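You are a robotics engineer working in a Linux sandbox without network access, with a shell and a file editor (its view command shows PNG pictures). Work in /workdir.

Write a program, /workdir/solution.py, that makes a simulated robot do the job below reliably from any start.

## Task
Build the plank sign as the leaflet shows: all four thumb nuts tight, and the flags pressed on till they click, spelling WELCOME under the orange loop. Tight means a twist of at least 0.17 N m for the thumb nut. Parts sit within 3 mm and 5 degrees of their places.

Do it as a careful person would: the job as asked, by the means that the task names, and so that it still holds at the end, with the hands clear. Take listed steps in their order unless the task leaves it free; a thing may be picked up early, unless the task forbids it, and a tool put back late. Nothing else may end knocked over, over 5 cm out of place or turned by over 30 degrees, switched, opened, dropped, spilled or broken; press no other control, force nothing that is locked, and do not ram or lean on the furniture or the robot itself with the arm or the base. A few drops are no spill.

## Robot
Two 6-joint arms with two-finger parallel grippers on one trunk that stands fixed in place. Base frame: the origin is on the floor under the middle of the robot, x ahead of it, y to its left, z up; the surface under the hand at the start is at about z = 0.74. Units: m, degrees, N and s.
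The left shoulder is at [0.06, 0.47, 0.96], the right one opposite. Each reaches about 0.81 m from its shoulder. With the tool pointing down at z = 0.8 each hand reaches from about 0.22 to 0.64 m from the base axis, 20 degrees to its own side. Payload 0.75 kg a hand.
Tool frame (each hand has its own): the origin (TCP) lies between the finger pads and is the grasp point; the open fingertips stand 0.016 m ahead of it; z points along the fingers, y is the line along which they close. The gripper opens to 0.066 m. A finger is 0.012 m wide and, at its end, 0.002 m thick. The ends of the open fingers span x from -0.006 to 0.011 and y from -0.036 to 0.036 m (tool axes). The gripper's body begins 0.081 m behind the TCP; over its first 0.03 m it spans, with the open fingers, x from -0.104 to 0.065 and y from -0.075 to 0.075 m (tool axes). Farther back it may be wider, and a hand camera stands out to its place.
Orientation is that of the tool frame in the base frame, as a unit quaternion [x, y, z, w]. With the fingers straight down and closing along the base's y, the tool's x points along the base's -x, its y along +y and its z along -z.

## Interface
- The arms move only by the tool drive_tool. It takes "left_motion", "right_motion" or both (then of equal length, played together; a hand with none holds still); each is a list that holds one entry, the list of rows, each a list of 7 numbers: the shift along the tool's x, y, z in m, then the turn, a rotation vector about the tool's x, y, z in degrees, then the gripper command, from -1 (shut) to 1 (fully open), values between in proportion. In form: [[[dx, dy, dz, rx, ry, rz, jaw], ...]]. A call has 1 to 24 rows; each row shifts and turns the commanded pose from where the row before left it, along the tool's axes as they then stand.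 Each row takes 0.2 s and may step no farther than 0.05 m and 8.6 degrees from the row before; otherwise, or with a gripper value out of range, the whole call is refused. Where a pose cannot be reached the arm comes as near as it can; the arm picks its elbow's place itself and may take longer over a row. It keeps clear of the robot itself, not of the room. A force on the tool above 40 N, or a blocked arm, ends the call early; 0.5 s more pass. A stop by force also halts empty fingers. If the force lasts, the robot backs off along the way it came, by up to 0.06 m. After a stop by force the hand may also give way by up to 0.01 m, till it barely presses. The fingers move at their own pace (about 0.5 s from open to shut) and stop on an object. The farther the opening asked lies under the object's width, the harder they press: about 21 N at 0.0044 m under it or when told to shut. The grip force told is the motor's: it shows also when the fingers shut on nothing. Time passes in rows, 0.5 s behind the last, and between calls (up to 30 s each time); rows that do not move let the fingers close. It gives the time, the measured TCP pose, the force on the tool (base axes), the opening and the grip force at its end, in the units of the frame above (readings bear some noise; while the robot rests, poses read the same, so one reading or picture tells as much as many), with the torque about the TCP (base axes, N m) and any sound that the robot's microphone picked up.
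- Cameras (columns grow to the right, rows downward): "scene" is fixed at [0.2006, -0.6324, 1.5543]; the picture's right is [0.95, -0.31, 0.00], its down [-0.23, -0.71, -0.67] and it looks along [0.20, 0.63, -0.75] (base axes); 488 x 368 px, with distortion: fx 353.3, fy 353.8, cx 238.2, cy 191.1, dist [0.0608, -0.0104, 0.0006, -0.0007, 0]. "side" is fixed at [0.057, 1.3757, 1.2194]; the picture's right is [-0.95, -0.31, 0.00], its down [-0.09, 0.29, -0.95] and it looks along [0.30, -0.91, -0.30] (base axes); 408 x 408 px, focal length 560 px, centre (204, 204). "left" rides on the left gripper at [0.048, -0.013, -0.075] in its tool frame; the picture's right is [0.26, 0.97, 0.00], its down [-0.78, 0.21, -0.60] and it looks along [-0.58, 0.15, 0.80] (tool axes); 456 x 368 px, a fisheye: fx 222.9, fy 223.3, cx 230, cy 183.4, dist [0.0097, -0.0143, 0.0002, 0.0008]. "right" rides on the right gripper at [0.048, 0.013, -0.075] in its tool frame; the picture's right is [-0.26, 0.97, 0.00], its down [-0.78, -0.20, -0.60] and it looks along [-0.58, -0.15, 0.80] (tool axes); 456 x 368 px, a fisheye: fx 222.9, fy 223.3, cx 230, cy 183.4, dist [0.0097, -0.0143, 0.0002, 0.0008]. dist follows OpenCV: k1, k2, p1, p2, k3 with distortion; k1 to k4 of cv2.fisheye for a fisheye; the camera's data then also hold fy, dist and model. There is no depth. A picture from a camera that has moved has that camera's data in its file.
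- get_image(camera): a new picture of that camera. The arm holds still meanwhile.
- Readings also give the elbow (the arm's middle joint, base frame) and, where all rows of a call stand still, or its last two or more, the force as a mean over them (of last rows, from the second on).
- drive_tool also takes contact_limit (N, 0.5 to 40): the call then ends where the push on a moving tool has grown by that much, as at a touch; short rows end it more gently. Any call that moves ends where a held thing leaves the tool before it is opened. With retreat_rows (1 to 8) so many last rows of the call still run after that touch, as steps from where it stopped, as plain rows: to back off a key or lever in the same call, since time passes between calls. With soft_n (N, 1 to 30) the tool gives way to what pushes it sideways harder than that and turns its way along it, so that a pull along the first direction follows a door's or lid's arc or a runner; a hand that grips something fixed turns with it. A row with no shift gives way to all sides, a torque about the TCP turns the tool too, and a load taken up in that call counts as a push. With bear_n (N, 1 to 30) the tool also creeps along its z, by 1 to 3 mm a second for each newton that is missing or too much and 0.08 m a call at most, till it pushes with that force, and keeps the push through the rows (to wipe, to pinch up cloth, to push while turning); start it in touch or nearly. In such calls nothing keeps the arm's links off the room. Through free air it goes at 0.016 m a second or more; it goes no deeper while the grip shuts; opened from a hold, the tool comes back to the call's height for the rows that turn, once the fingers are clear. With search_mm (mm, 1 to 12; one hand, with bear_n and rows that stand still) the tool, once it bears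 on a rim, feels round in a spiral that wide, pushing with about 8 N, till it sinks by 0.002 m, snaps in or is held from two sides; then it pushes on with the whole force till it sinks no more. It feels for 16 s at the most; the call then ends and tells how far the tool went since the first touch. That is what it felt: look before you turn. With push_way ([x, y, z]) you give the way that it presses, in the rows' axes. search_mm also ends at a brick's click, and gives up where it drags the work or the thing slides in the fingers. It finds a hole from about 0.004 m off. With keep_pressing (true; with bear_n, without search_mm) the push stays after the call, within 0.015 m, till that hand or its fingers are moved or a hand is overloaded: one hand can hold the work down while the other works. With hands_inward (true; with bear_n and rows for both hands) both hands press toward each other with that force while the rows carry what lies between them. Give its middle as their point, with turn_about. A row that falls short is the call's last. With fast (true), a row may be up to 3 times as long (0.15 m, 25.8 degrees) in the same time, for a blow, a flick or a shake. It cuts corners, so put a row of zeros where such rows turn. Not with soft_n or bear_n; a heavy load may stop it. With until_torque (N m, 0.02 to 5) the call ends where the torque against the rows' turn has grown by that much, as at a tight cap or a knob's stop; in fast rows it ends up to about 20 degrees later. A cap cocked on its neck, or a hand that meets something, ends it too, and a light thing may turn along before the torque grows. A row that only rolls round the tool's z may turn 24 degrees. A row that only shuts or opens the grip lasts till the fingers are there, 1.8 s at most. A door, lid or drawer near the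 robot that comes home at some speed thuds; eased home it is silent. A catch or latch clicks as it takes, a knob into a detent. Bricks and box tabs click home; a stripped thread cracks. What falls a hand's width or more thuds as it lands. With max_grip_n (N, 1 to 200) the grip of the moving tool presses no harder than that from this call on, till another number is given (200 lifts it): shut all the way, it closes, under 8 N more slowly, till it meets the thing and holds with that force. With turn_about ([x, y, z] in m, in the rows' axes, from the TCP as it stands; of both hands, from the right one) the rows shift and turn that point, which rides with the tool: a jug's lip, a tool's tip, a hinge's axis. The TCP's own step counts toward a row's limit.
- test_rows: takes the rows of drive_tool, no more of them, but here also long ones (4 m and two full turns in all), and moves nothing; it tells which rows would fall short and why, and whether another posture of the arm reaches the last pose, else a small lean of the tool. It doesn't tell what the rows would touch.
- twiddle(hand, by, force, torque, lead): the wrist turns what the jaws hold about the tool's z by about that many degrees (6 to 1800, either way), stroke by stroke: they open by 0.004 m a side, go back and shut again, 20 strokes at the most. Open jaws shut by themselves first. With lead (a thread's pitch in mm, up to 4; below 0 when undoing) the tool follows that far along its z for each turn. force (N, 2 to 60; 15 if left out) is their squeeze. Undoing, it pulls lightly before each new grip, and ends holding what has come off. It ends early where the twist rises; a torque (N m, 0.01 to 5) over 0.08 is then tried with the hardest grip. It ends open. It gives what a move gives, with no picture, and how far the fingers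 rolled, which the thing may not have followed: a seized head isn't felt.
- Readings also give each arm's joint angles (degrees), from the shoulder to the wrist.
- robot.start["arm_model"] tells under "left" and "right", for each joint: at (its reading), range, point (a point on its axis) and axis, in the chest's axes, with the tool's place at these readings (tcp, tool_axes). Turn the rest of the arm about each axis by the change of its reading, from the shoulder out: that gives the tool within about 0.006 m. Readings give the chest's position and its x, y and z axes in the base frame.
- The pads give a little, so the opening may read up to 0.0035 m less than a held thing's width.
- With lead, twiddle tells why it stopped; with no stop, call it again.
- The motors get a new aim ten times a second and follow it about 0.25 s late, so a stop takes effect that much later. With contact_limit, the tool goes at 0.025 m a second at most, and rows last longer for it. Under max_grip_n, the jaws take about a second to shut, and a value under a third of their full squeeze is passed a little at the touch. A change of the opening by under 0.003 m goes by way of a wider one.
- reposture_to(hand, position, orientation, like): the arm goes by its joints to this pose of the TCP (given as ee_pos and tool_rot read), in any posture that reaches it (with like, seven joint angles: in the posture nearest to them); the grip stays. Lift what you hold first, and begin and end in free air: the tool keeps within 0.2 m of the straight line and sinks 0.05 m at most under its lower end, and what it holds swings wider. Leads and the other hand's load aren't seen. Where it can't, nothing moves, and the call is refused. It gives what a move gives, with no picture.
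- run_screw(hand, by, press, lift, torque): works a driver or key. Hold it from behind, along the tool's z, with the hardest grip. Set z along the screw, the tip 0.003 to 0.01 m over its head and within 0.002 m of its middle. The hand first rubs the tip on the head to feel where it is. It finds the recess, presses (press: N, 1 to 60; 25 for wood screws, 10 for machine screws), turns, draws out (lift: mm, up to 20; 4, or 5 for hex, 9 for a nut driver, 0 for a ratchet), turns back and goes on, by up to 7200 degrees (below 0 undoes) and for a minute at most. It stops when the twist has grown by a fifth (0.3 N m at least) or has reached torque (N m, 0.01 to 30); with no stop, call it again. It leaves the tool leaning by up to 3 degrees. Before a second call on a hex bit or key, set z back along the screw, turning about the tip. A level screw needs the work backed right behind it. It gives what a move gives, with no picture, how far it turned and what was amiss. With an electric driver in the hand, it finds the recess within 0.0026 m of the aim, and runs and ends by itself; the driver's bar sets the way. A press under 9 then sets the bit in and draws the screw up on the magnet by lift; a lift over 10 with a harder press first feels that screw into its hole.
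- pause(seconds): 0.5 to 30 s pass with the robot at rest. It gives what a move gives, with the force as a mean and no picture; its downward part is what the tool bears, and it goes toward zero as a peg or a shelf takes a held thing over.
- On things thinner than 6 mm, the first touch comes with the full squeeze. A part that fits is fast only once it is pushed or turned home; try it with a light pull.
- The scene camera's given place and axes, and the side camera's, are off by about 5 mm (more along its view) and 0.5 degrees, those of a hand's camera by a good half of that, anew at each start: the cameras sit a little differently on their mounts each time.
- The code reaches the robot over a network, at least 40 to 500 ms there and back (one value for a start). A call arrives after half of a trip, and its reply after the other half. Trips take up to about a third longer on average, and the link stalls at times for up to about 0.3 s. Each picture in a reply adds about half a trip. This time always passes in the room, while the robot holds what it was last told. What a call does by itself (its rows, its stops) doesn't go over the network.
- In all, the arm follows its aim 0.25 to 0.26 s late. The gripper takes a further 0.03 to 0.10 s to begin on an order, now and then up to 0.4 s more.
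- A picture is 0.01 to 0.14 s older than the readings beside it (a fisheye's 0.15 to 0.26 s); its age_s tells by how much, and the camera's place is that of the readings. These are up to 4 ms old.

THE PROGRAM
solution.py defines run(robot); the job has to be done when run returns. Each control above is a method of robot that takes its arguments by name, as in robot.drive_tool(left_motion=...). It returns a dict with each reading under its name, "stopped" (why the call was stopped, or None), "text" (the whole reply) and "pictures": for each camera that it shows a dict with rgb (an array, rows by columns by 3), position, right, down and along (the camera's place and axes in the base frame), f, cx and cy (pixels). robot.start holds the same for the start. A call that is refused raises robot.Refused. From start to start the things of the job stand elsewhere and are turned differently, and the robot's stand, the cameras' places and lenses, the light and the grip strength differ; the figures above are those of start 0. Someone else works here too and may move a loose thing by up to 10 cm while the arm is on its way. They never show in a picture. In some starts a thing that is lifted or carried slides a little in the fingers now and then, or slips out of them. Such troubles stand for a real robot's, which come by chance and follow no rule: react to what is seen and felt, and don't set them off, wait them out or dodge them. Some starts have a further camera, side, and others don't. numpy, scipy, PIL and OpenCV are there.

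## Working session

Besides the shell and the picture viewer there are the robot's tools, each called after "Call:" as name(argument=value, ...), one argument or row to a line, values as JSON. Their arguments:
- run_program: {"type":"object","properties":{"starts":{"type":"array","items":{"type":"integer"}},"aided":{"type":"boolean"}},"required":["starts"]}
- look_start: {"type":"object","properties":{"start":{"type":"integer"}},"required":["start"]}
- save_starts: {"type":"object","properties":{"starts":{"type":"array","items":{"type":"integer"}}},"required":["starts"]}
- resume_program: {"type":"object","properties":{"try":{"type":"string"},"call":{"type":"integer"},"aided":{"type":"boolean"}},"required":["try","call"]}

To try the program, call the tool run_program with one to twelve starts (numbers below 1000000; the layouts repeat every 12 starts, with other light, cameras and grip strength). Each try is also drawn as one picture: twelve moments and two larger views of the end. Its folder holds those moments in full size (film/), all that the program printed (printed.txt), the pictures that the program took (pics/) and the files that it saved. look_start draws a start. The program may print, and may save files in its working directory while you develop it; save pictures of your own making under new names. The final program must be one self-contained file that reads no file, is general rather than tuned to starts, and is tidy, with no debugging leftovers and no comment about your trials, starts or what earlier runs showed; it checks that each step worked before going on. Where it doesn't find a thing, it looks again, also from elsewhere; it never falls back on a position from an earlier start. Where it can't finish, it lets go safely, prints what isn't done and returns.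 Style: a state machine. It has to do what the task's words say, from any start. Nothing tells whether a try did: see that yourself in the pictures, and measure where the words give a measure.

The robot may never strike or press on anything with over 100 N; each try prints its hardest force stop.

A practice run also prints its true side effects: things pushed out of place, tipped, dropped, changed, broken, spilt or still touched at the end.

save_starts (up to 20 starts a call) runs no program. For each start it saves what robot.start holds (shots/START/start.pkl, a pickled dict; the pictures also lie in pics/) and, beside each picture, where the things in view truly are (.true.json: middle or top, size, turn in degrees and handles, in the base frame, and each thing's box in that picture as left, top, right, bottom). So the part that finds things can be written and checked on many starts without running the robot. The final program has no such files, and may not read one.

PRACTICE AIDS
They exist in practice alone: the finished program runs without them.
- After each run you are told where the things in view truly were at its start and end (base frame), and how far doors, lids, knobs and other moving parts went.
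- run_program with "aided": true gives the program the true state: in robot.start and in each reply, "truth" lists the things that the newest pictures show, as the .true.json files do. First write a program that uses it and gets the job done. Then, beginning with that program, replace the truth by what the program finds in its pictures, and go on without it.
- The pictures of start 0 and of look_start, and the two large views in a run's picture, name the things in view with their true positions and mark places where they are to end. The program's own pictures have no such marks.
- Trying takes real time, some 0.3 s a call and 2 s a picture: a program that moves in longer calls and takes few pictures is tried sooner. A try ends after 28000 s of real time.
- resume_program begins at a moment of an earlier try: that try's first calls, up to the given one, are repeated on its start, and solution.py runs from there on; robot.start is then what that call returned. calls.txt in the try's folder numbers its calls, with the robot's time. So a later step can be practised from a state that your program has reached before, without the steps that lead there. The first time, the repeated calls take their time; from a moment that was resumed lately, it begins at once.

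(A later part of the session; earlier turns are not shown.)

```bash
cd /workdir; cat src/kin.py src/shapes.py src/cam.py src/scene.py
```

```text
import numpy as np
from scipy.spatial.transform import Rotation as Rot

MM, DEG = 0.001, np.pi / 180
UNITS = np.array([MM] * 3 + [DEG] * 3)
UP = np.array([0.0, 0.0, 1.0])


def unit(v):
    return np.asarray(v, float) / (np.linalg.norm(v) + 1e-12)


def rotation(vector):
    return Rot.from_rotvec(vector).as_matrix()


def rotvec(matrix):
    return Rot.from_matrix(matrix).as_rotvec()


def pose(R=None, p=(0, 0, 0)):
    T = np.eye(4)
    T[:3, 3] = p
    if R is not None:
        T[:3, :3] = R
    return T


def inv(T):
    return pose(T[:3, :3].T, -T[:3, :3].T @ T[:3, 3])


def apply(T, points):
    return np.asarray(points, float) @ T[:3, :3].T + T[:3, 3]


def flat(x, y, z, yaw=0.0):
    return pose(rotation(UP * np.radians(yaw)), (x, y, z))


def wrapped(angle):
    return (angle + np.pi) % (2 * np.pi) - np.pi


def heading(T):
    """The turn of a frame about the vertical, taken from its y axis."""
    return np.arctan2(-T[..., 0, 1], T[..., 1, 1])


def shifted(T, twist):
    return pose(rotation(twist[3:]) @ T[:3, :3], T[:3, 3] + twist[:3])


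def difference(T, base):
    return np.r_[T[:3, 3] - base[:3, 3], rotvec(T[:3, :3] @ base[:3, :3].T)]


def lift(xy, z=0.0):
    xy = np.asarray(xy, float)
    return np.concatenate([xy, np.broadcast_to(z, xy.shape[:-1])[..., None]], -1)


def raised(T, by):
    return pose(None, UP * by) @ T


def level(T, z=None):
    return flat(T[0, 3], T[1, 3], T[2, 3] if z is None else z, heading(T) / DEG)


def down(p, yaw=0.0, pitch=0.0, roll=0.0):
    R = Rot.from_euler('ZYX', [yaw, -pitch, roll], degrees=True).as_matrix()
    return pose(R @ np.diag([-1.0, 1.0, -1.0]), p)


class Chain:
    """Forward and inverse kinematics of one arm, from the robot's own model."""

    def __init__(self, model, chest):
        used = [i for i, (low, high) in enumerate(model['range']) if high > low]
        self.used = used
        self.at = np.radians(np.array(model['at'])[used])
        self.range = np.radians(np.array(model['range'])[used])
        self.point = np.array(model['point'])[used] + chest
        self.axis = np.array([unit(model['axis'][i]) for i in used])
        self.home = pose(Rot.from_matrix(np.array(model['tool_axes']).T).as_matrix(), np.array(model['tcp']) + chest)

    def forward(self, q):
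        T, points, axes = np.eye(4), [], []
        for R, point, axis in zip(rotation(self.axis * (q - self.at)[:, None]), self.point, self.axis):
            points.append(apply(T, point))
            axes.append(T[:3, :3] @ axis)
            T = T @ pose(R, point - R @ point)
        T = T @ self.home
        axes = np.array(axes)
        return T, np.vstack([np.cross(axes, T[:3, 3] - np.array(points)).T, axes.T])

    def inverse(self, T, q):
        q = q.copy()
        for _ in range(40):
            now, J = self.forward(q)
            e = np.r_[T[:3, 3] - now[:3, 3], rotvec(T[:3, :3] @ now[:3, :3].T)]
            if np.abs(e).max() < 1e-6:
                return q
            step = np.linalg.solve(J.T @ J + 1e-6 * np.eye(6), J.T @ e)
            q += step * min(1.0, 0.4 / np.abs(step).max())
        return None
TABLE = 0.740
END, ROW, PEG_PITCH = 144 * MM, 42 * MM, 36.5 * MM
HOLE, POST = 3.5 * MM, 3.0 * MM
STUD_HEIGHT, DOWEL_HEIGHT, PEG_HEIGHT = 22 * MM, 13 * MM, 8 * MM


def box(length, width):
    return np.array([[-1, -1], [1, -1], [1, 1], [-1, 1]]) * [length / 2, width / 2] * MM


def ring(radius, count):
    turn = np.arange(count) * 2 * np.pi / count
    return radius * np.c_[np.cos(turn), np.sin(turn)]


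class Shape:
    """A convex prism whose top face is z = 0, with holes in it and posts (x, y, height, tip radius) on it."""

    def __init__(self, outline, height, holes=(), posts=(), hole_radius=HOLE):
        self.outline, self.height = np.array(outline, float), height
        self.holes, self.posts, self.hole_radius = holes, posts, hole_radius
        self.sides = np.roll(self.outline, -1, 0) - self.outline
        self.lengths = np.linalg.norm(self.sides, axis=1)
        self.normals = np.c_[self.sides[:, 1], -self.sides[:, 0]] / self.lengths[:, None]
        self.offsets = (self.normals * self.outline).sum(1)
        self.radius = np.linalg.norm(self.outline, axis=1).max()

    def distance(self, points):
        return (np.asarray(points)[..., :2] @ self.normals.T - self.offsets).max(-1)

    def hides(self, eye, points, margin):
        normals = np.vstack([np.c_[self.normals, np.zeros(len(self.normals))], UP, -UP])
        room = np.r_[self.offsets + margin, -0.7 * MM, self.height] - normals @ eye
        rate = (points - eye) @ normals.T
        t = room / np.where(np.abs(rate) < 1e-12, 1e-12, rate)
        return np.where(rate < 0, t, 0).max(1) < np.where(rate >= 0, t, 1).min(1).clip(max=1)


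STUDS = [(x, y) for x in (-END, END) for y in (-ROW, ROW)]
PLANK_HOLES = [(-END, 0), (END, 0)]
BOARD = Shape(box(310, 120), 14 * MM, posts=[(x, y, STUD_HEIGHT, 2.5 * MM) for x, y in STUDS]
              + [(x, 0, DOWEL_HEIGHT, 2 * MM) for x in (-END, END)])
PLANK = Shape(box(314, 41), 8 * MM, PLANK_HOLES)
ARROW = Shape(np.array([[-157, -20.5], [157, -20.5], [174, 0], [157, 20.5], [-157, 20.5]]) * MM, 8 * MM, PLANK_HOLES,
              [(k * PEG_PITCH, 0, PEG_HEIGHT, 1.5 * MM) for k in range(-3, 4)])
STRAP = Shape(box(120, 20), 5 * MM, [(-ROW, 0), (0, 0), (ROW, 0)])
NUT = Shape(ring(12.75 * MM, 16), 13 * MM, [(0, 0)], hole_radius=3.1 * MM)
FLAG = Shape(np.array([[-16, 20], [-16, -14], [0, -26], [16, -14], [16, 20]]) * MM, 12 * MM)
TRAY = Shape(box(310, 228), 4 * MM)

SHAPES = {'purple plank': PLANK, 'black plank': ARROW, 'green plank': PLANK, 'strap': STRAP, 'nut': NUT,
          **dict.fromkeys('WELCOM', FLAG)}
LEAFLET = ([(name, flat(0, y, 8 * MM)) for name, y in (('purple plank', ROW), ('black plank', 0), ('green plank', -ROW))]
           + [('strap', flat(x, 0, 13 * MM, 90)) for x in (-END, END)]
           + [('nut', flat(x, y, 26 * MM)) for x, y in STUDS]
           + [(letter, flat((k - 3) * PEG_PITCH, 0, 20 * MM)) for k, letter in enumerate('WELCOME')])
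import cv2

LENS_FIELD = 1.02
FINGER_HULLS = [np.array(hull) * MM for hull in (
    [(9.5, 0, 15), (-2, 0, 15), (9.5, 2, 15), (-2, 2, 15), (20.5, 5.6, -40), (20, 23.5, -40), (-20, 6.7, -57),
     (-20, 25, -57)],
    [(x, y, z) for y in (6, 27) for x, z in ((19, -38), (26, -44), (27.5, -52), (21, -62), (21, -70), (-22, -70),
                                             (-22, -55))])]


class View:
    """One picture with its lens; points are given in the camera's own frame."""

    def __init__(self, picture, arm=None):
        axes = np.array([picture['right'], picture['down'], picture['along']], float).T
        self.T = pose(Rot.from_matrix(axes).as_matrix(), picture['position'])
        self.f = np.array([picture['f'], picture.get('fy', picture['f'])])
        self.c = np.array([picture['cx'], picture['cy']])
        self.dist = np.array(picture.get('dist', np.zeros(5)), float)
        self.fisheye = picture.get('model') == 'fisheye'
        self.rgb = np.asarray(picture['rgb'], np.float32)
        self.arm, self.tool, self.mount = arm, self.T, np.eye(4)
        self.clear = np.zeros(self.rgb.shape[:2], np.float32)
        self.clear[3:-3, 3:-3] = 1
        self.reckoned, self.lever = self.T, np.eye(6)
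        self.spread = np.array([0.02 * MM] * 3 + [0.01 * DEG] * 3)
        if arm is not None:
            self.joints, self.width = arm.exact_joints(self.T @ inv(arm.nominal_mount), arm.joints), arm.width
            self.reckon()
            self.mask_fingers(arm.width)
        self.correct(np.zeros(6))
        light = np.sqrt(self.rgb + 10)
        rough = np.linalg.norm(light - cv2.blur(light, (5, 5)), axis=2)
        self.grain = 0.03 + 0.7 * float(np.median(rough[self.clear > 0]))

    def reckon(self):
        self.mount = self.arm.mount
        self.reckoned, self.lever = self.arm.forward(self.joints)
        self.correct(np.zeros(6))

    def correct(self, twist):
        self.tool = shifted(self.reckoned, twist)
        self.T = self.tool @ self.mount

    def mask_fingers(self, width):
        rows, columns = np.indices(self.clear.shape)
        self.clear[np.hypot(columns - self.c[0], rows - self.c[1]) > LENS_FIELD * self.f[0]] = 0
        for side in (-1, 1):
            for hull in FINGER_HULLS:
                corners = apply(inv(self.mount), (hull + [0, width / 2, 0]) * [1, side, 1])
                share = np.linspace(0, 1, 7)[:, None, None, None]
                lines = self.project((corners[:, None] * share + corners * (1 - share)).reshape(-1, 3))
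                outline = cv2.convexHull(np.round(lines).astype(np.int32))
                cv2.fillConvexPoly(self.clear, outline, 0)
                cv2.polylines(self.clear, [outline], True, 0, 9)

    def project(self, X):
        r = np.hypot(X[..., 0], X[..., 1]) + 1e-12
        k = self.dist
        if self.fisheye:
            t = np.arctan2(r, X[..., 2])
            q = t * t
            s = t * (1 + q * (k[0] + q * (k[1] + q * (k[2] + q * k[3])))) / r
        else:
            s = 1 / np.maximum(X[..., 2], 1e-3)
            q = np.minimum((r * s) ** 2, 3.0)
            s = s * (1 + q * (k[0] + q * k[1]))
        return self.c + self.f * X[..., :2] * s[..., None]

    def rays(self, pixels):
        m = (np.asarray(pixels, float) - self.c) / self.f
        d = np.linalg.norm(m, axis=-1) + 1e-12
        k, t = self.dist, d.copy()
        for _ in range(8):
            q = t * t
            t = d / (1 + q * (k[0] + q * (k[1] + (q * (k[2] + q * k[3]) if self.fisheye else 0))))
        t = t if self.fisheye else np.arctan(t)
        return np.concatenate([m * (np.sin(t) / d)[..., None], np.cos(t)[..., None]], -1)


def sample(image, pixels, how=cv2.INTER_LINEAR):
    pixels = np.asarray(pixels, np.float32)
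    grid = pixels.reshape(-1, pixels.shape[-2], 2) if pixels.ndim > 2 else pixels[:, None]
    out = cv2.remap(image, grid, None, how, borderMode=cv2.BORDER_CONSTANT)
    return out.reshape(pixels.shape[:-1] + image.shape[2:])
TRAY_FLOOR, TRAY_RIM, RAILS = TABLE + 4 * MM, TABLE + 12 * MM, TABLE + 16 * MM
RACK_WIDTH, BACK = 0.245, 0.69
LONG = (PLANK, ARROW, STRAP)
LEAST_SCORE = {PLANK: 0.9, ARROW: 0.95, STRAP: 0.7, NUT: 0.55, FLAG: 1.1}
LEAST_MATCH = 0.6
EXACT, UNSURE, LEANING = (10, 10, 0.3, 0.1, 0.1, 8), (10, 10, 4, 5, 5, 8), (10, 10, 10, 1, 2, 5)
HALF_TURN = flat(0, 0, 0, 180)


class Scene:
    """What is known of the table: the board, the parts on it, the loose parts, the tray and the rack."""

    def __init__(self):
        self.board = self.tray = self.rack = self.front = None
        self.mounted, self.loose = [], []

    @property
    def things(self):
        return [self.board] + self.mounted + self.loose

    def floor(self, places):
        """The height at which a small part rests at these places."""
        height = np.where(self.tray.distance(places) < 0, TRAY_FLOOR, TABLE)
        for thing in [self.board] + [part for part in self.mounted if part.shape in LONG]:
            height = np.where(thing.distance(places) < 1 * MM, np.maximum(height, thing.T[2, 3]), height)
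        return height

    def clearance(self, points, part):
        """How far points of a hand that takes this part stay from all else; a gap below them counts for more."""
        above = points[..., 2] + 4 * MM
        room = np.maximum(np.abs(self.tray.distance(points) + 3 * MM) - 3 * MM, above - TRAY_RIM)
        room = np.minimum(room, np.maximum(BACK + 0.5 * (above - TABLE) - points[..., 0], TABLE + 0.05 - above))
        low, high = points.reshape(-1, 3).min(0), points.reshape(-1, 3).max(0)
        for thing in self.things + [self.rack] * (part.shape not in LONG):
            T = thing.T
            if thing is part or np.linalg.norm((T[:3, 3] - T[:3, 3].clip(low, high))[:2]) > thing.shape.radius + 0.02:
                continue
            local = apply(inv(T), points)
            room = np.minimum(room, np.maximum(thing.shape.distance(local), local[..., 2] + 4 * MM))
            for x, y, height, _ in thing.shape.posts:
                aside = np.hypot(local[..., 0] - x, local[..., 1] - y) - POST
                room = np.minimum(room, np.maximum(aside, local[..., 2] + 4 * MM - height))
        return room

    def find(self, views, names):
        """Looks for the board, the tray and the named parts in pictures of the whole table."""
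        high, low = Mosaic(views, RAILS + 6 * MM), Mosaic(views, TABLE + 13 * MM)
        places, self.loose = Mosaic.grid.places, []
        if self.mounted:
            first = self.mounted[0]
            T = high.painted(first.name, first.shape, high.seen)[0][1]
            turned = np.cos(heading(T) - heading(first.T)) < 0
            self.board.lay((T @ HALF_TURN if turned else T) @ inv(first.local))

        def free(long):
            taken = self.loose + [part for part in self.mounted if long or part.shape not in LONG]
            return np.all([low.seen] + [part.distance(places) > -2 * MM * (part.shape in LONG) for part in taken], 0)

        def note(name, found, spread):
            for score, T in found:
                if score > LEAST_SCORE[SHAPES[name]]:
                    self.loose.append(Thing(name, SHAPES[name], T))
                    self.loose[-1].score = score
                    self.loose[-1].expect(T, spread(self.loose[-1]))

        for name in dict.fromkeys(name for name in names if SHAPES[name] in LONG):
            allowed = np.all([high.seen] + [part.distance(places) > 0 for part in self.mounted if part.name == name], 0)
            note(name, high.painted(name, SHAPES[name], allowed, names.count(name) + 1), lambda part: LEANING)
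        if not self.mounted:
            self.board = Thing('board', BOARD, level(low.boards(free(True))[0][1], TABLE + BOARD.height))
        self.board.expect(level(self.board.T, TABLE + BOARD.height), EXACT)
        self.tray = Thing('tray', TRAY, level(low.painted('tray', TRAY, free(True))[0][1], TRAY_RIM))
        self.tray.expect(self.tray.T, (10, 10, 1, 0.1, 0.1, 5))
        relief = Mosaic(views, self.floor(places) + FLAG.height)
        letters = [name for name in names if SHAPES[name] is FLAG]
        for letter, found in zip(letters, relief.flags(letters, free(False))):
            note(letter, [found], self.doubt)
        nuts = relief.nuts(free(False), names.count('nut') + 1) if 'nut' in names else []
        note('nut', [(score, raised(T, NUT.height - FLAG.height)) for score, T in nuts], self.doubt)

    def doubt(self, part):
        """How well a small part's height is known: well where all of it lies on the table or in the tray."""
        sure = np.ptp(self.floor(part.corners)) < 1 * MM and self.board.distance(part.corners).min() > 0
        return (EXACT if sure else UNSURE)[:5] + (0.01 if part.shape is NUT else 8,)

    def sift(self, names):
        """Keeps of each kind of part as many as are needed, and only those whose edges were seen."""
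        kept = []
        for part in sorted(self.loose, key=lambda part: -part.match - 0.5 * part.score):
            if part.match > LEAST_MATCH and sum(other.name == part.name for other in kept) < names.count(part.name):
                part.lay(part.local)
                kept.append(part)
        self.loose = kept
        self.tray.lay(level(self.tray.T, TRAY_RIM))
        if not self.rack:
            self.rack = self.rack_under([part for part in kept if part.shape in LONG and part.T[2, 3] > RAILS])
            self.front = min(thing.corners[:, 0].min() for thing in kept + [self.tray, self.rack])

    @staticmethod
    def rack_under(parts):
        if not parts:
            raise Trouble('the rack is not to be seen')
        frame = level(max(parts, key=lambda part: part.shape.radius).T, RAILS + 8 * MM)
        corners = apply(inv(frame), np.vstack([part.corners for part in parts]))[:, :2]
        (length, width), middle = np.ptp(corners, axis=0), (corners.min(0) + corners.max(0)) / 2
        shape = Shape(box(length / MM + 10, (width + 2 * max(RACK_WIDTH - width, 0.015)) / MM), 24 * MM)
        return Thing('rack', shape, frame @ flat(*middle, 0))

    def is_threaded(self, part, seat, posts):
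        """Whether a part that was found loose lies on the posts of this seat."""
        off = difference(inv(self.board.T) @ part.T, seat)
        turn = {NUT: 0, PLANK: 2, STRAP: 2}.get(part.shape, 1)
        return np.linalg.norm(off[:2]) < 3 * MM and off[2] < posts - 1 * MM and abs(wrapped(turn * off[5])) < 6 * DEG

    def mount(self, part, seat, spread):
        part.parent, part.mounted = self.board, True
        part.expect(seat, spread)
        self.loose.remove(part)
        self.mounted.append(part)
```

```bash
cd /workdir; cat src/fit.py src/x.py
```

```text
OUTLINE, FOOT, CREASE, IN_HOLE, ON_POST = range(5)


def tint(rgb):
    """Colour apart from brightness: red against green, and blue against green."""
    light = np.log(np.maximum(rgb, 0) + 10)
    return np.stack([light[..., 0] - light[..., 1], light[..., 2] - light[..., 1]], -1)


def edge_points(shape, eye, focal, holes=True):
    """Points on the edges that are seen from the eye: place, tangent, a point just inside, kind, blur in pixels."""
    rows = []

    def add(P, tangent, inward, kind, doubt=0.0):
        rows.append(np.c_[P, np.broadcast_to(tangent, P.shape), P + 0.2 * MM * inward, np.full(len(P), kind),
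                          np.broadcast_to(doubt, len(P))])

    def pixels(P, step, tangent):
        ray = P - eye
        across = np.cross(ray, tangent)
        return focal * np.abs(across @ step) / np.linalg.norm(across, axis=1) / np.linalg.norm(ray, axis=1)

    for a, side, length, normal in zip(shape.outline, shape.sides, shape.lengths, lift(shape.normals)):
        count = max(1, int(length / (3 * MM)))
        P = lift(a + side * ((np.arange(count) + 0.5) / count)[:, None])
        tangent = lift(side / length)
        if (eye - P[0]) @ normal < 0:
            add(P, tangent, -normal, OUTLINE)
            continue
        wall = pixels(P, UP * shape.height, tangent)
        wide = wall > 3.5
        add(P[wide], tangent, -normal, CREASE)
        add(P[wide] - UP * shape.height, tangent, UP, FOOT, 0.3)
        add(P[~wide] - UP * shape.height * 0.6, tangent, -normal, OUTLINE, wall[~wide] * 0.6)
    around = lift(ring(1.0, 12))
    for centre in shape.holes if holes else ():
        add(lift(centre) + around * shape.hole_radius, np.cross(UP, around), around, IN_HOLE)
    for x, y, height, tip in shape.posts:
        levels, radii = np.array([0, height - 2 * (POST - tip), height]), np.array([POST, POST, tip])
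        ray = unit([x, y, height / 2] - eye)
        side = unit(np.cross(UP, ray))
        normals = np.delete(ring(1.0, 12), (0, 6), 0) @ [side, np.cross(ray, side)]
        span = np.linalg.norm(normals[:, :2], axis=1, keepdims=True)
        outermost = (levels * normals[:, 2:] + radii * span).argmax(1)
        add(lift([x, y] + radii[outermost, None] * normals[:, :2] / span, levels[outermost]), np.cross(ray, normals),
            -normals, ON_POST, 0.3)
        shank = np.arange(1 * MM, levels[1], 1.5 * MM / np.hypot(*ray[:2]))
        for outward in (side, -side):
            add(lift(np.tile([x, y], (len(shank), 1)), shank) + outward * POST, np.cross(ray, side), -outward, ON_POST)
    rows = np.vstack(rows)
    return rows[:, :3], rows[:, 3:6], rows[:, 6:9], rows[:, 9].astype(int), rows[:, 10]


def find_edges(view, X, tangents, inner, reach, masked=True):
    """Looks across each expected edge; gives its strongest steps with the colours on both sides."""
    at = view.project(X)
    along = view.project(X + 0.2 * MM * tangents) - at
    spacing = np.linalg.norm(along, axis=1) * 15
    along /= np.linalg.norm(along, axis=1)[:, None] + 1e-12
    normal = np.c_[along[:, 1], -along[:, 0]]
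    normal *= np.where(((view.project(inner) - at) * normal).sum(1) > 0, -1, 1)[:, None]
    steps = np.arange(-reach - 2.5, reach + 2.6, 0.5)
    line = at[:, None] + steps[:, None] * normal[:, None]
    colour = sum(sample(view.rgb, line + k * along[:, None], cv2.INTER_CUBIC) for k in (-1.2, 0, 1.2)) / 3
    clear = (sample(view.clear, line)[:, 5:-5] > 0.99) | (not masked)
    light = np.sqrt(np.maximum(colour, 0) + 10)
    strength = np.linalg.norm(light[:, 7:-3] - light[:, 3:-7], axis=2)
    soft = np.minimum(np.linalg.norm(light[:, 10:] - light[:, 7:-3], axis=2),
                      np.linalg.norm(light[:, 3:-7] - light[:, :-10], axis=2))
    peak = np.zeros_like(clear)
    peak[:, 1:-1] = (strength[:, 1:-1] > strength[:, :-2]) & (strength[:, 1:-1] >= strength[:, 2:])
    sharp = np.maximum(strength - 0.8 * soft, 0) * (peak & clear)
    best = np.argsort(-sharp, 1)[:, :max(4, reach // 4)].clip(1, strength.shape[1] - 2)
    row = np.arange(len(X))[:, None]
    rise = np.linalg.norm(colour[:, 7:-3] - colour[:, 3:-7], axis=2)
    a, b, c = (rise[row, best + k] for k in (-1, 0, 1))
    offset = steps[5:-5][best] + 0.25 * np.clip((a - c) / np.minimum(a - 2 * b + c, -1e-9), -3, 3)
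    return dict(at=at, normal=normal, offset=offset, strength=sharp[row, best], spacing=spacing,
                inside=colour[row, best + 1], outside=colour[row, best + 9])


class Edges:
    """The edges of one thing in one picture."""

    def __init__(self, view, thing, others, reach):
        self.view, self.thing, self.count = view, thing, 0
        frame = inv(view.T) @ thing.seen_in(view)
        eye = inv(frame)[:3, 3]
        if eye[2] < 0.01:
            return
        P, tangent, inner, kind, doubt = edge_points(thing.shape, eye, view.f[0], not thing.mounted)
        X = apply(frame, P)
        keep = (X[:, 2] > 0.02) & (sample(view.clear, view.project(X)) > 0.99)
        for other in others:
            if other is not thing and keep.any() and not (other.name == 'hand' and other.parent is view.arm):
                into = inv(other.seen_in(view)) @ view.T
                keep &= ~other.shape.hides(into[:3, 3], apply(into, X), 1.5 * MM)
        self.count = int(keep.sum())
        if not self.count:
            return
        self.P, self.kind, self.doubt = P[keep], kind[keep], doubt[keep]
        found = find_edges(view, X[keep], tangent[keep] @ frame[:3, :3].T, apply(frame, inner[keep]), reach)
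        self.normal = found['normal']
        self.place = (found['at'] * self.normal).sum(1)[:, None] + found['offset']
        self.share = np.where(self.kind < IN_HOLE, np.minimum(1, found['spacing'] / 4), 0.7)
        self.merit = self.judge(found, frame)
        self.noise = view.grain / (found['strength'] + 1e-3)

    def judge(self, found, frame):
        view, thing = self.view, self.thing
        inside, outside = tint(found['inside']), tint(found['outside'])
        merit = np.minimum(found['strength'] / (3 * view.grain), 1) ** 2 * np.sqrt(found['strength'])
        face = view.project(apply(frame, self.P[self.kind <= CREASE] * [0.8, 0.6, 0]))
        face = face[sample(view.clear, face) > 0.99] if len(face) else face
        brighter = found['inside'].sum(2) > found['outside'].sum(2)
        if thing.shape is BOARD:
            greyer = (inside - outside) @ [-0.6, 0.8]
            gates = [1, 1.05 - brighter, 0.05 + brighter, 1, np.clip(0.3 + greyer * 6, 0.05, 1)]
            return merit * np.choose(self.kind[:, None], gates)
        if len(face) > 3:
            own = np.median(tint(sample(view.rgb, face)), axis=0)
            spread = 0.12 + 0.3 * np.linalg.norm(own)
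            like_in, like_out = (np.exp(-0.5 * ((side - own) ** 2).sum(2) / spread ** 2) for side in (inside, outside))
            outline = 0.03 + like_in * (1.05 - like_out)
            brass = np.clip((inside - outside) @ [3, -5], 0, 1)
            gates = [outline, outline, 0.03 + 0.5 * like_in * like_out, like_in * brighter, like_out * brass]
            merit = merit * np.choose(self.kind[:, None], gates)
        return merit

    def misses(self):
        """Distances in pixels to the edges found, how they change with a shift, and the points in the base frame."""
        view = self.view
        world = apply(self.thing.seen_in(view), self.P)
        X = apply(inv(view.T), world)
        at = (view.project(X) * self.normal).sum(1)
        slope = np.stack([(view.project(X + 1e-5 * axis) * self.normal).sum(1) - at for axis in view.T[:3, :3]], 1)
        return at[:, None] - self.place, slope / 1e-5, world

    def equations(self, slack):
        """The same for the best edge at each point, weighted by the trust in it."""
        miss, slope, world = self.misses()
        variance = 0.16 + self.doubt[:, None] ** 2 + np.minimum(self.noise, 3) ** 2
        near = 1 / (1 + miss ** 2 / (slack ** 2 + 2 * variance))
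        vote = self.merit * near ** 2
        row, best = np.arange(len(miss)), vote.argmax(1)
        trust = vote[row, best] / (vote.sum(1) + 0.02) * near[row, best] ** 2
        self.miss = miss[row, best]
        self.hit = (np.abs(self.miss) < 1.2 + self.doubt) & (self.merit[row, best] > 0.08)
        weight = np.sqrt(self.share * trust / (variance[row, best] + 0.1 * slack ** 2))
        return self.miss * weight, slope * weight[:, None], world


def jump(view, things, others, reach=32):
    """The pose of the first thing, which bears the rest, after the level shift and turn that most edges vote for."""
    root = things[0]
    groups = [group for group in (Edges(view, thing, others, reach) for thing in things) if group.count]
    if not groups:
        return root.local
    miss, slope, world = (np.concatenate(column) for column in zip(*(group.misses() for group in groups)))
    merit = np.concatenate([np.minimum(group.merit, 1) * group.share[:, None] for group in groups])
    steps = np.arange(-reach, reach + 1)
    votes = (merit[..., None] * np.exp(-0.5 * ((miss[..., None] + steps) / 1.8) ** 2)).max(1)
    votes[:, [0, -1]] = 0
    frame = root.base_in(view)[:3, :3]
    lever = np.c_[slope @ frame[:, :2], np.cross(world - root.seen_in(view)[:3, 3], slope) @ frame[:, 2]]
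    spread, fine = root.spread[[0, 1, 5]], np.array([1, 1, 1.6 / root.shape.radius]) * MM
    counts = (2.5 * spread / fine).astype(int)
    trials = (np.indices(2 * counts + 1).reshape(3, -1).T - counts) * fine
    score = np.zeros(len(trials))
    for row, change in zip(votes, lever):
        score += row.take((trials @ change + reach + 0.5).astype(int), mode='clip')
    x, y, yaw = trials[(score * (1 - 0.01 * ((trials / spread) ** 2).sum(1))).argmax()]
    return shifted(root.local, np.array([x, y, 0, 0, 0, yaw]))


def adjust(views, things, reaches, others=(), shared=None):
    """Moves the things, and a little the cameras, till the modelled edges lie on those in the pictures.

    shared maps an arm to the spread of the unknowns that all of its pictures have in common (see View.lever).
    """
    shared = shared or {}
    slots, size = {}, 0
    for key, width in [(t, 6) for t in things] + [(v, 6) for v in views] + [(a, len(s)) for a, s in shared.items()]:
        slots[key] = slice(size, size + width)
        size += width
    common = {arm: np.zeros(len(spread)) for arm, spread in shared.items()}
    own = {view: np.zeros(6) for view in views}
    for view in views:
        view.correct(np.zeros(6))
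    for reach in reaches:
        groups = [Edges(view, thing, list(things) + list(others), reach) for view in views for thing in things]
        groups = [group for group in groups if group.count]
        for slack in np.geomspace(0.7 * reach, max(0.2 * reach, 0.5), 4):
            H, g = np.zeros((size, size)), np.zeros(size)

            def add(where, J, r):
                H[np.ix_(where, where)] += J.T @ J
                g[where] += J.T @ r

            index = np.arange(size)
            for thing in things:
                add(index[slots[thing]], *thing.expectation())
            for view in views:
                add(index[slots[view]], np.diag(1 / view.spread), own[view] / view.spread)
            for arm, spread in shared.items():
                add(index[slots[arm]], np.diag(1 / spread), common[arm] / spread)
            for group in groups:
                r, slope, world = group.equations(slack)
                view, thing, blocks = group.view, group.thing, []
                while thing in slots:
                    frame = thing.base_in(view)[:3, :3]
                    arm = world - thing.seen_in(view)[:3, 3]
                    blocks.append((thing, np.c_[slope @ frame, np.cross(arm, slope) @ frame]))
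                    thing = thing.parent
                if view.arm is None or thing is not view.arm:
                    J = -np.c_[slope, np.cross(world - view.tool[:3, 3], slope)]
                    blocks += [(view, J)] + ([(view.arm, J @ view.lever)] if view.arm in shared else [])
                add(np.concatenate([index[slots[key]] for key, _ in blocks]), np.hstack([J for _, J in blocks]), r)
            step = -np.linalg.solve(H, g)
            for thing in things:
                thing.local = shifted(thing.local, step[slots[thing]])
            for arm in shared:
                common[arm] += step[slots[arm]]
            for view in views:
                own[view] += step[slots[view]]
                view.correct(own[view] + (view.lever @ common[view.arm] if view.arm in shared else 0))
    covariance = np.linalg.inv(H)
    for thing in things:
        mine = [group for group in groups if group.thing is thing]
        thing.support = sum(group.share.sum() for group in mine)
        thing.match = sum((group.share * group.hit).sum() for group in mine) / max(thing.support, 1e-6)
        thing.error = np.sqrt(np.diag(covariance)[slots[thing]])
    for view in views:
        view.groups = [group for group in groups if group.view is view]
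        view.error = np.sqrt(np.diag(covariance)[slots[view]])
    return common


def track(views, group, fitted, others):
    """Fits things from where they are expected, or from farther off if that fits clearly better.

    The first of the group bears the rest of it. Gives the share of the group's edges that were seen.
    """
    def fit(poses):
        for thing, local in zip(fitted, poses):
            thing.local = local
        adjust(views, fitted, (10, 7, 5, 3, 3), others)
        support = sum(thing.support for thing in group)
        return sum(thing.support * thing.match for thing in group) / (support + 1), [thing.local for thing in fitted]

    near = [thing.local for thing in fitted]
    far = [jump(views[0], group, fitted + others)] + near[1:]
    leap = np.abs(difference(far[0], near[0])) @ [1, 1, 0, 0, 0, group[0].shape.radius]
    far_share, far = fit(far) if leap > 2.5 * MM else (0, None)
    share = fit(near)[0]
    return fit(far)[0] if far_share > share + 0.03 else share


class Thing:
    """Something on the table. Its pose is kept in the frame of its parent: the table (None), the board or a hand."""

    def __init__(self, name, shape, local, parent=None):
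        self.name, self.shape, self.parent, self.mounted = name, shape, parent, False
        self.score = self.support = self.match = 0.0
        self.lay(local)

    def base_in(self, view):
        return np.eye(4) if self.parent is None else self.parent.seen_in(view)

    def seen_in(self, view):
        return self.base_in(view) @ self.local

    @property
    def T(self):
        return self.seen_in(None)

    @property
    def corners(self):
        return apply(self.T, lift(self.shape.outline))

    def distance(self, places):
        """How far places lie outside its outline, seen from above."""
        T = self.T
        return self.shape.distance(apply(inv(T), lift(np.asarray(places)[..., :2], T[2, 3])))

    def lay(self, local):
        """Gives it a pose, and takes the height and slant of that pose as those at which it rests."""
        self.local, self.rest = local, inv(level(local, 0)) @ local

    def expect(self, local, spread):
        self.local, self.expected, self.spread = local, local, np.array(spread) * UNITS

    def expect_resting(self, spread):
        self.expect(level(self.local, 0) @ self.rest, spread)

    def expectation(self):
        return np.diag(1 / self.spread), difference(self.local, self.expected) / self.spread


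FINGER_EDGES = np.array([[(9.34, 2.67, 15), (16.33, 15.58, -18)], [(8, 0, 16.12), (-2.5, 0, 15.16)],
                         [(-0.5, 0, 15), (-11.74, 3.02, -17)]]) * MM


def mount_shift(views):
    """How far a hand's camera sits from its given place, from the outlines of the open fingers in its pictures."""
    share = np.linspace(0.15, 0.85, 10)[:, None, None]
    ends = FINGER_EDGES + [0, views[0].width / 2, 0]
    points = (ends[:, 0] * (1 - share) + ends[:, 1] * share).reshape(-1, 3)
    tangents = np.tile([unit(b - a) for a, b in ends], (len(share), 1))
    inner = points + 0.005 * ([3 * MM, 4 * MM + views[0].width / 2, 0] - points)
    points, tangents, inner = (np.vstack([a, a * [1, -1, 1]]) for a in (points, tangents, inner))
    mount, shift = views[0].arm.nominal_mount, np.zeros(3)
    for reach in (22, 14, 8, 4, 3):
        frame = inv(pose(None, shift) @ mount)
        X, slopes, misses = apply(frame, points), [], []
        for view in views:
            found = find_edges(view, X, tangents @ frame[:3, :3].T, apply(frame, inner), reach, masked=False)
            dark = found['inside'].sum(2)
            merit = found['strength'] * (found['inside'].max(2) < 80) * (found['outside'].sum(2) > 2 * dark)
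            row, best = np.arange(len(X)), merit.argmax(1)
            slope = np.stack([((view.project(X - 1e-5 * axis) - found['at']) * found['normal']).sum(1) / 1e-5
                              for axis in frame[:3, :3].T], 1)
            good = merit[row, best] > 1
            slopes.append(slope[good])
            misses.append(found['offset'][row, best][good])
        slope, miss, step = np.vstack(slopes), np.concatenate(misses), np.zeros(3)
        for slack in np.geomspace(reach, 0.5, 6):
            weighted = slope / (1 + ((miss - slope @ step) / slack) ** 2)[:, None] ** 2
            step = np.linalg.solve(weighted.T @ slope + np.eye(3) * 1e5, weighted.T @ miss)
        shift += step
    return shift
import pickle, time, os, traceback, builtins, json
np.set_printoptions(precision=1,suppress=True,linewidth=200)
G=globals()
OUT=None
def print(*a): builtins.print(*a,file=OUT)
def f1(a): return '['+' '.join(f'{x:.1f}' for x in np.ravel(a))+']'
class Spy:
    def __init__(s,r): s.r=r; s.start=r.start; s.Refused=r.Refused; s.truth=r.start.get('truth'); s.n=0; s.log=[]; s.clock=0
    def __getattr__(s,n):
        def f(**k):
            s.n+=1
            o=getattr(s.r,n)(**k)
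            if n=='get_image': s.truth=o.get('truth')
            s.clock=o.get('clock',s.clock)
            s.log.append(dict(kind=n,args=k,reply=o))
            t=' ; '.join(x for x in o['text'].split('\n') if not x.startswith(('left_','right_','clock','chest','left joints','right joints','stops so far','stopped in')))
            if n!='get_image' and (t or o['stopped']): print(f'   >{s.n}',t[:150],'|',(o['stopped'] or '')[:100])
            return o
        return f
class Put(pickle.Pickler):
    def persistent_id(s,o):
        if isinstance(o,Spy): return 'robot'
        if isinstance(o,(Shape,type)):
            for k,v in G.items():
                if v is o: return k
            for i,(sh,_,_) in enumerate(HAND_BODIES):
                if sh is o: return i
class Get(pickle.Unpickler):
    def persistent_load(s,k): return s.robot if k=='robot' else HAND_BODIES[k][0] if isinstance(k,int) else G[k]
def restore(path,robot):
    u=Get(open(path,'rb')); u.robot=robot; b,name,robot.n=u.load(); return b,getattr(b,name)
def draw(v,scale=2,gam=.8):
    im=np.ascontiguousarray(((v.rgb.clip(0,255)[:,:,::-1]/255)**gam*255*(0.55+0.45*v.clear[...,None])).astype(np.uint8)); im=cv2.resize(im,None,fx=scale,fy=scale,interpolation=cv2.INTER_CUBIC)
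    for g in getattr(v,'groups',[]):
        u=v.project(apply(inv(v.T)@g.thing.seen_in(v),g.P))
        for p,h in zip((u+.5)*scale-.5,g.hit): cv2.circle(im,(int(p[0]*16),int(p[1]*16)),12,(255,255,0) if h else (0,0,255),-1,cv2.LINE_AA,4)
    return im
NM=dict(W='orange l',E='cream',L='purple l',C='green l',O='yellow',M='pink')
def true_of(truth,thing):
    best=None
    for t in truth or []:
        n=t['name']; x,y,z=t['centre']; yaw=t['yaw']; top=t['foot_top_z'][1]
        if NM.get(thing.name,thing.name) not in n: continue
        if 'board' in n: T=flat(x,y,.754,yaw)@pose(None,(0,-.0205,0))
        elif 'black' in n: T=flat(x,y,z+.0003,yaw)@pose(None,(-.0085,0,0))
        elif 'plank' in n: T=flat(x,y,z+.004,yaw)
        elif 'strap' in n: T=flat(x,y,z+.0025,yaw+90)
        elif 'nut' in n: T=flat(x,y,z+.0065,yaw)
        else: T=flat(x,y,z+.006,yaw)@pose(None,(0,.003,0))
        d=np.linalg.norm((T-thing.T)[:2,3])
        if d<.06 and (best is None or d<best[0]): best=d,T,t['tilt']
    return best
def versus(b,thing,view=None):
    """estimate minus truth; for parts on or over the board both relative to the board"""
    r=true_of(b.robot.truth,thing)
    if not r: return ''
    T,U=thing.seen_in(view),r[1]; rb=true_of(b.robot.truth,b.scene.board)
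    sym={PLANK:2,STRAP:2,NUT:0}.get(thing.shape,1); ang=lambda A,B:wrapped((heading(A)-heading(B))*sym)/sym/DEG if sym else 0
    if thing.parent is not None and rb and b.scene.board.distance(T[:3,3])<0:
        T,U=inv(b.scene.board.T)@T,inv(rb[1])@U
        return f'err{f1(np.r_[(T-U)[:3,3]/MM,ang(T,U)])} trueoff{f1(np.r_[(U-b.seat)[:3,3]/MM,ang(U,b.seat)])} tilt {r[2]}'
    return f'err{f1(np.r_[(T-U)[:3,3]/MM,ang(T,U)])}'
_look,_gaps,_adjust,_shut,_twist=Builder.look,Builder.gaps,adjust,Builder.shut,Arm.twist
LAST=[]
def adjust(views,*a,**k): LAST[:]=views; return _adjust(views,*a,**k)
def look(b,arm,thing,watcher=None,extra=()):
    before=thing.T; import io; buf=io.BytesIO(); Put(buf).dump((b,arm,thing,watcher,extra)); k=len(b.robot.log)
    try: return _look(b,arm,thing,watcher,extra)
    finally:
        pickle.dump((buf.getvalue(),[l['reply'] for l in b.robot.log[k:]]),open(f'k{b.robot.n:04d}.pkl','wb'))
        cv2.imwrite(f'o{b.robot.n:04d}.jpg',np.hstack([draw(v) for v in LAST[:2]]))
        s=f'  {b.robot.n} look {thing.name[:6]} m{thing.match:.2f}/{thing.support:.0f} mv{f1((difference(thing.T,before)/UNITS)[[0,1,2,5]])} {versus(b,thing)} F{f1(arm.force)}'
        for t in list(extra)+[arm.held]*bool(arm.held): s+=f' || {t.name[:6]} m{t.match:.2f}/{t.support:.0f} {versus(b,t,LAST[0])}'
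        print(s)
def gaps(b):
    g=_gaps(b); print('      gaps',f1(g[0]/MM),f1(g[1]/MM),'hand',f1(difference(b.part.local,inv(b.transfer.grasp.T))/UNITS),f'w{b.arm.width/MM:.1f}'); return g
def shut(arm,thing,width):
    try: _shut(arm,thing,width)
    finally: print(f'      shut {arm.width/MM:.1f} of {width/MM:.1f} F{f1(arm.force)}')
_roll=Arm.roll_to
def roll_to(a,angle,*x,**k):
    r=_roll(a,angle,*x,**k); print(f'      roll {angle/DEG:.0f} at {a.joints[5]*a.clockwise/DEG:.0f} twist {a.twist:.3f} tq {a.reply[a.side+"_wrist_torque"][2]} w{a.width/MM:.1f} F{f1(a.force)}'); return r
Builder.look,Builder.gaps,Builder.shut,Arm.roll_to=look,gaps,staticmethod(shut),roll_to
def announce(b,name):
    s=f'{b.robot.n} t={b.robot.clock:.0f} {name.upper()}'
    if name=='fetch':
        t=b.transfer; s+=f' {t.part.name} {t.arm.side} tilt {np.degrees(np.arccos(np.clip(-t.grasp.T[2,2],-1,1))):.0f} open {(t.grasp.opening-t.grasp.width)/MM:.0f} cost {t.cost:.1f} from {f1(t.part.T[:3,3]/MM)} to {f1(t.place[:3,3]/MM)} {"mount" if t.mounts else "relay"}'
    if name=='drag': s+=f' {b.pull.arm.side} {f1(b.pull.path[0]/UNITS[[0,1,5]])} -> {f1(b.pull.path[-1]/UNITS[[0,1,5]])}'
    print(s)
def run(robot):
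    global OUT
    OUT=open('out.txt','w',buffering=1)
    robot=Spy(robot); conf=json.load(open('/workdir/v/conf.json'))
    if robot.start.get('clock',0)>0: b,state=restore(conf['resume'],robot); state=getattr(b,conf.get('state') or state.__name__)
    else: b=Builder(robot); state=b.survey
    try:
        while state:
            name=state.__name__; announce(b,name); n=robot.n; t0=time.process_time()
            Put(open(f'c{n:04d}_{name}.pkl','wb')).dump((b,name,n))
            if b.setbacks>conf.get('setbacks',99) or len(b.todo)<=conf.get('left',-1): break
            try: state=b.step(state)
            finally:
                if robot.log: pickle.dump(robot.log,open(f'l{n:04d}_{name}.pkl','wb')); robot.log=[]
            if name=='survey': print('   ',' '.join(f'{t.name[:2]} m{t.match:.2f}' for t in b.scene.things if t),f'cpu {time.process_time()-t0:.0f}')
    except Exception: print(traceback.format_exc())
    builtins.print('setbacks',b.setbacks,'todo',len(b.todo))
```

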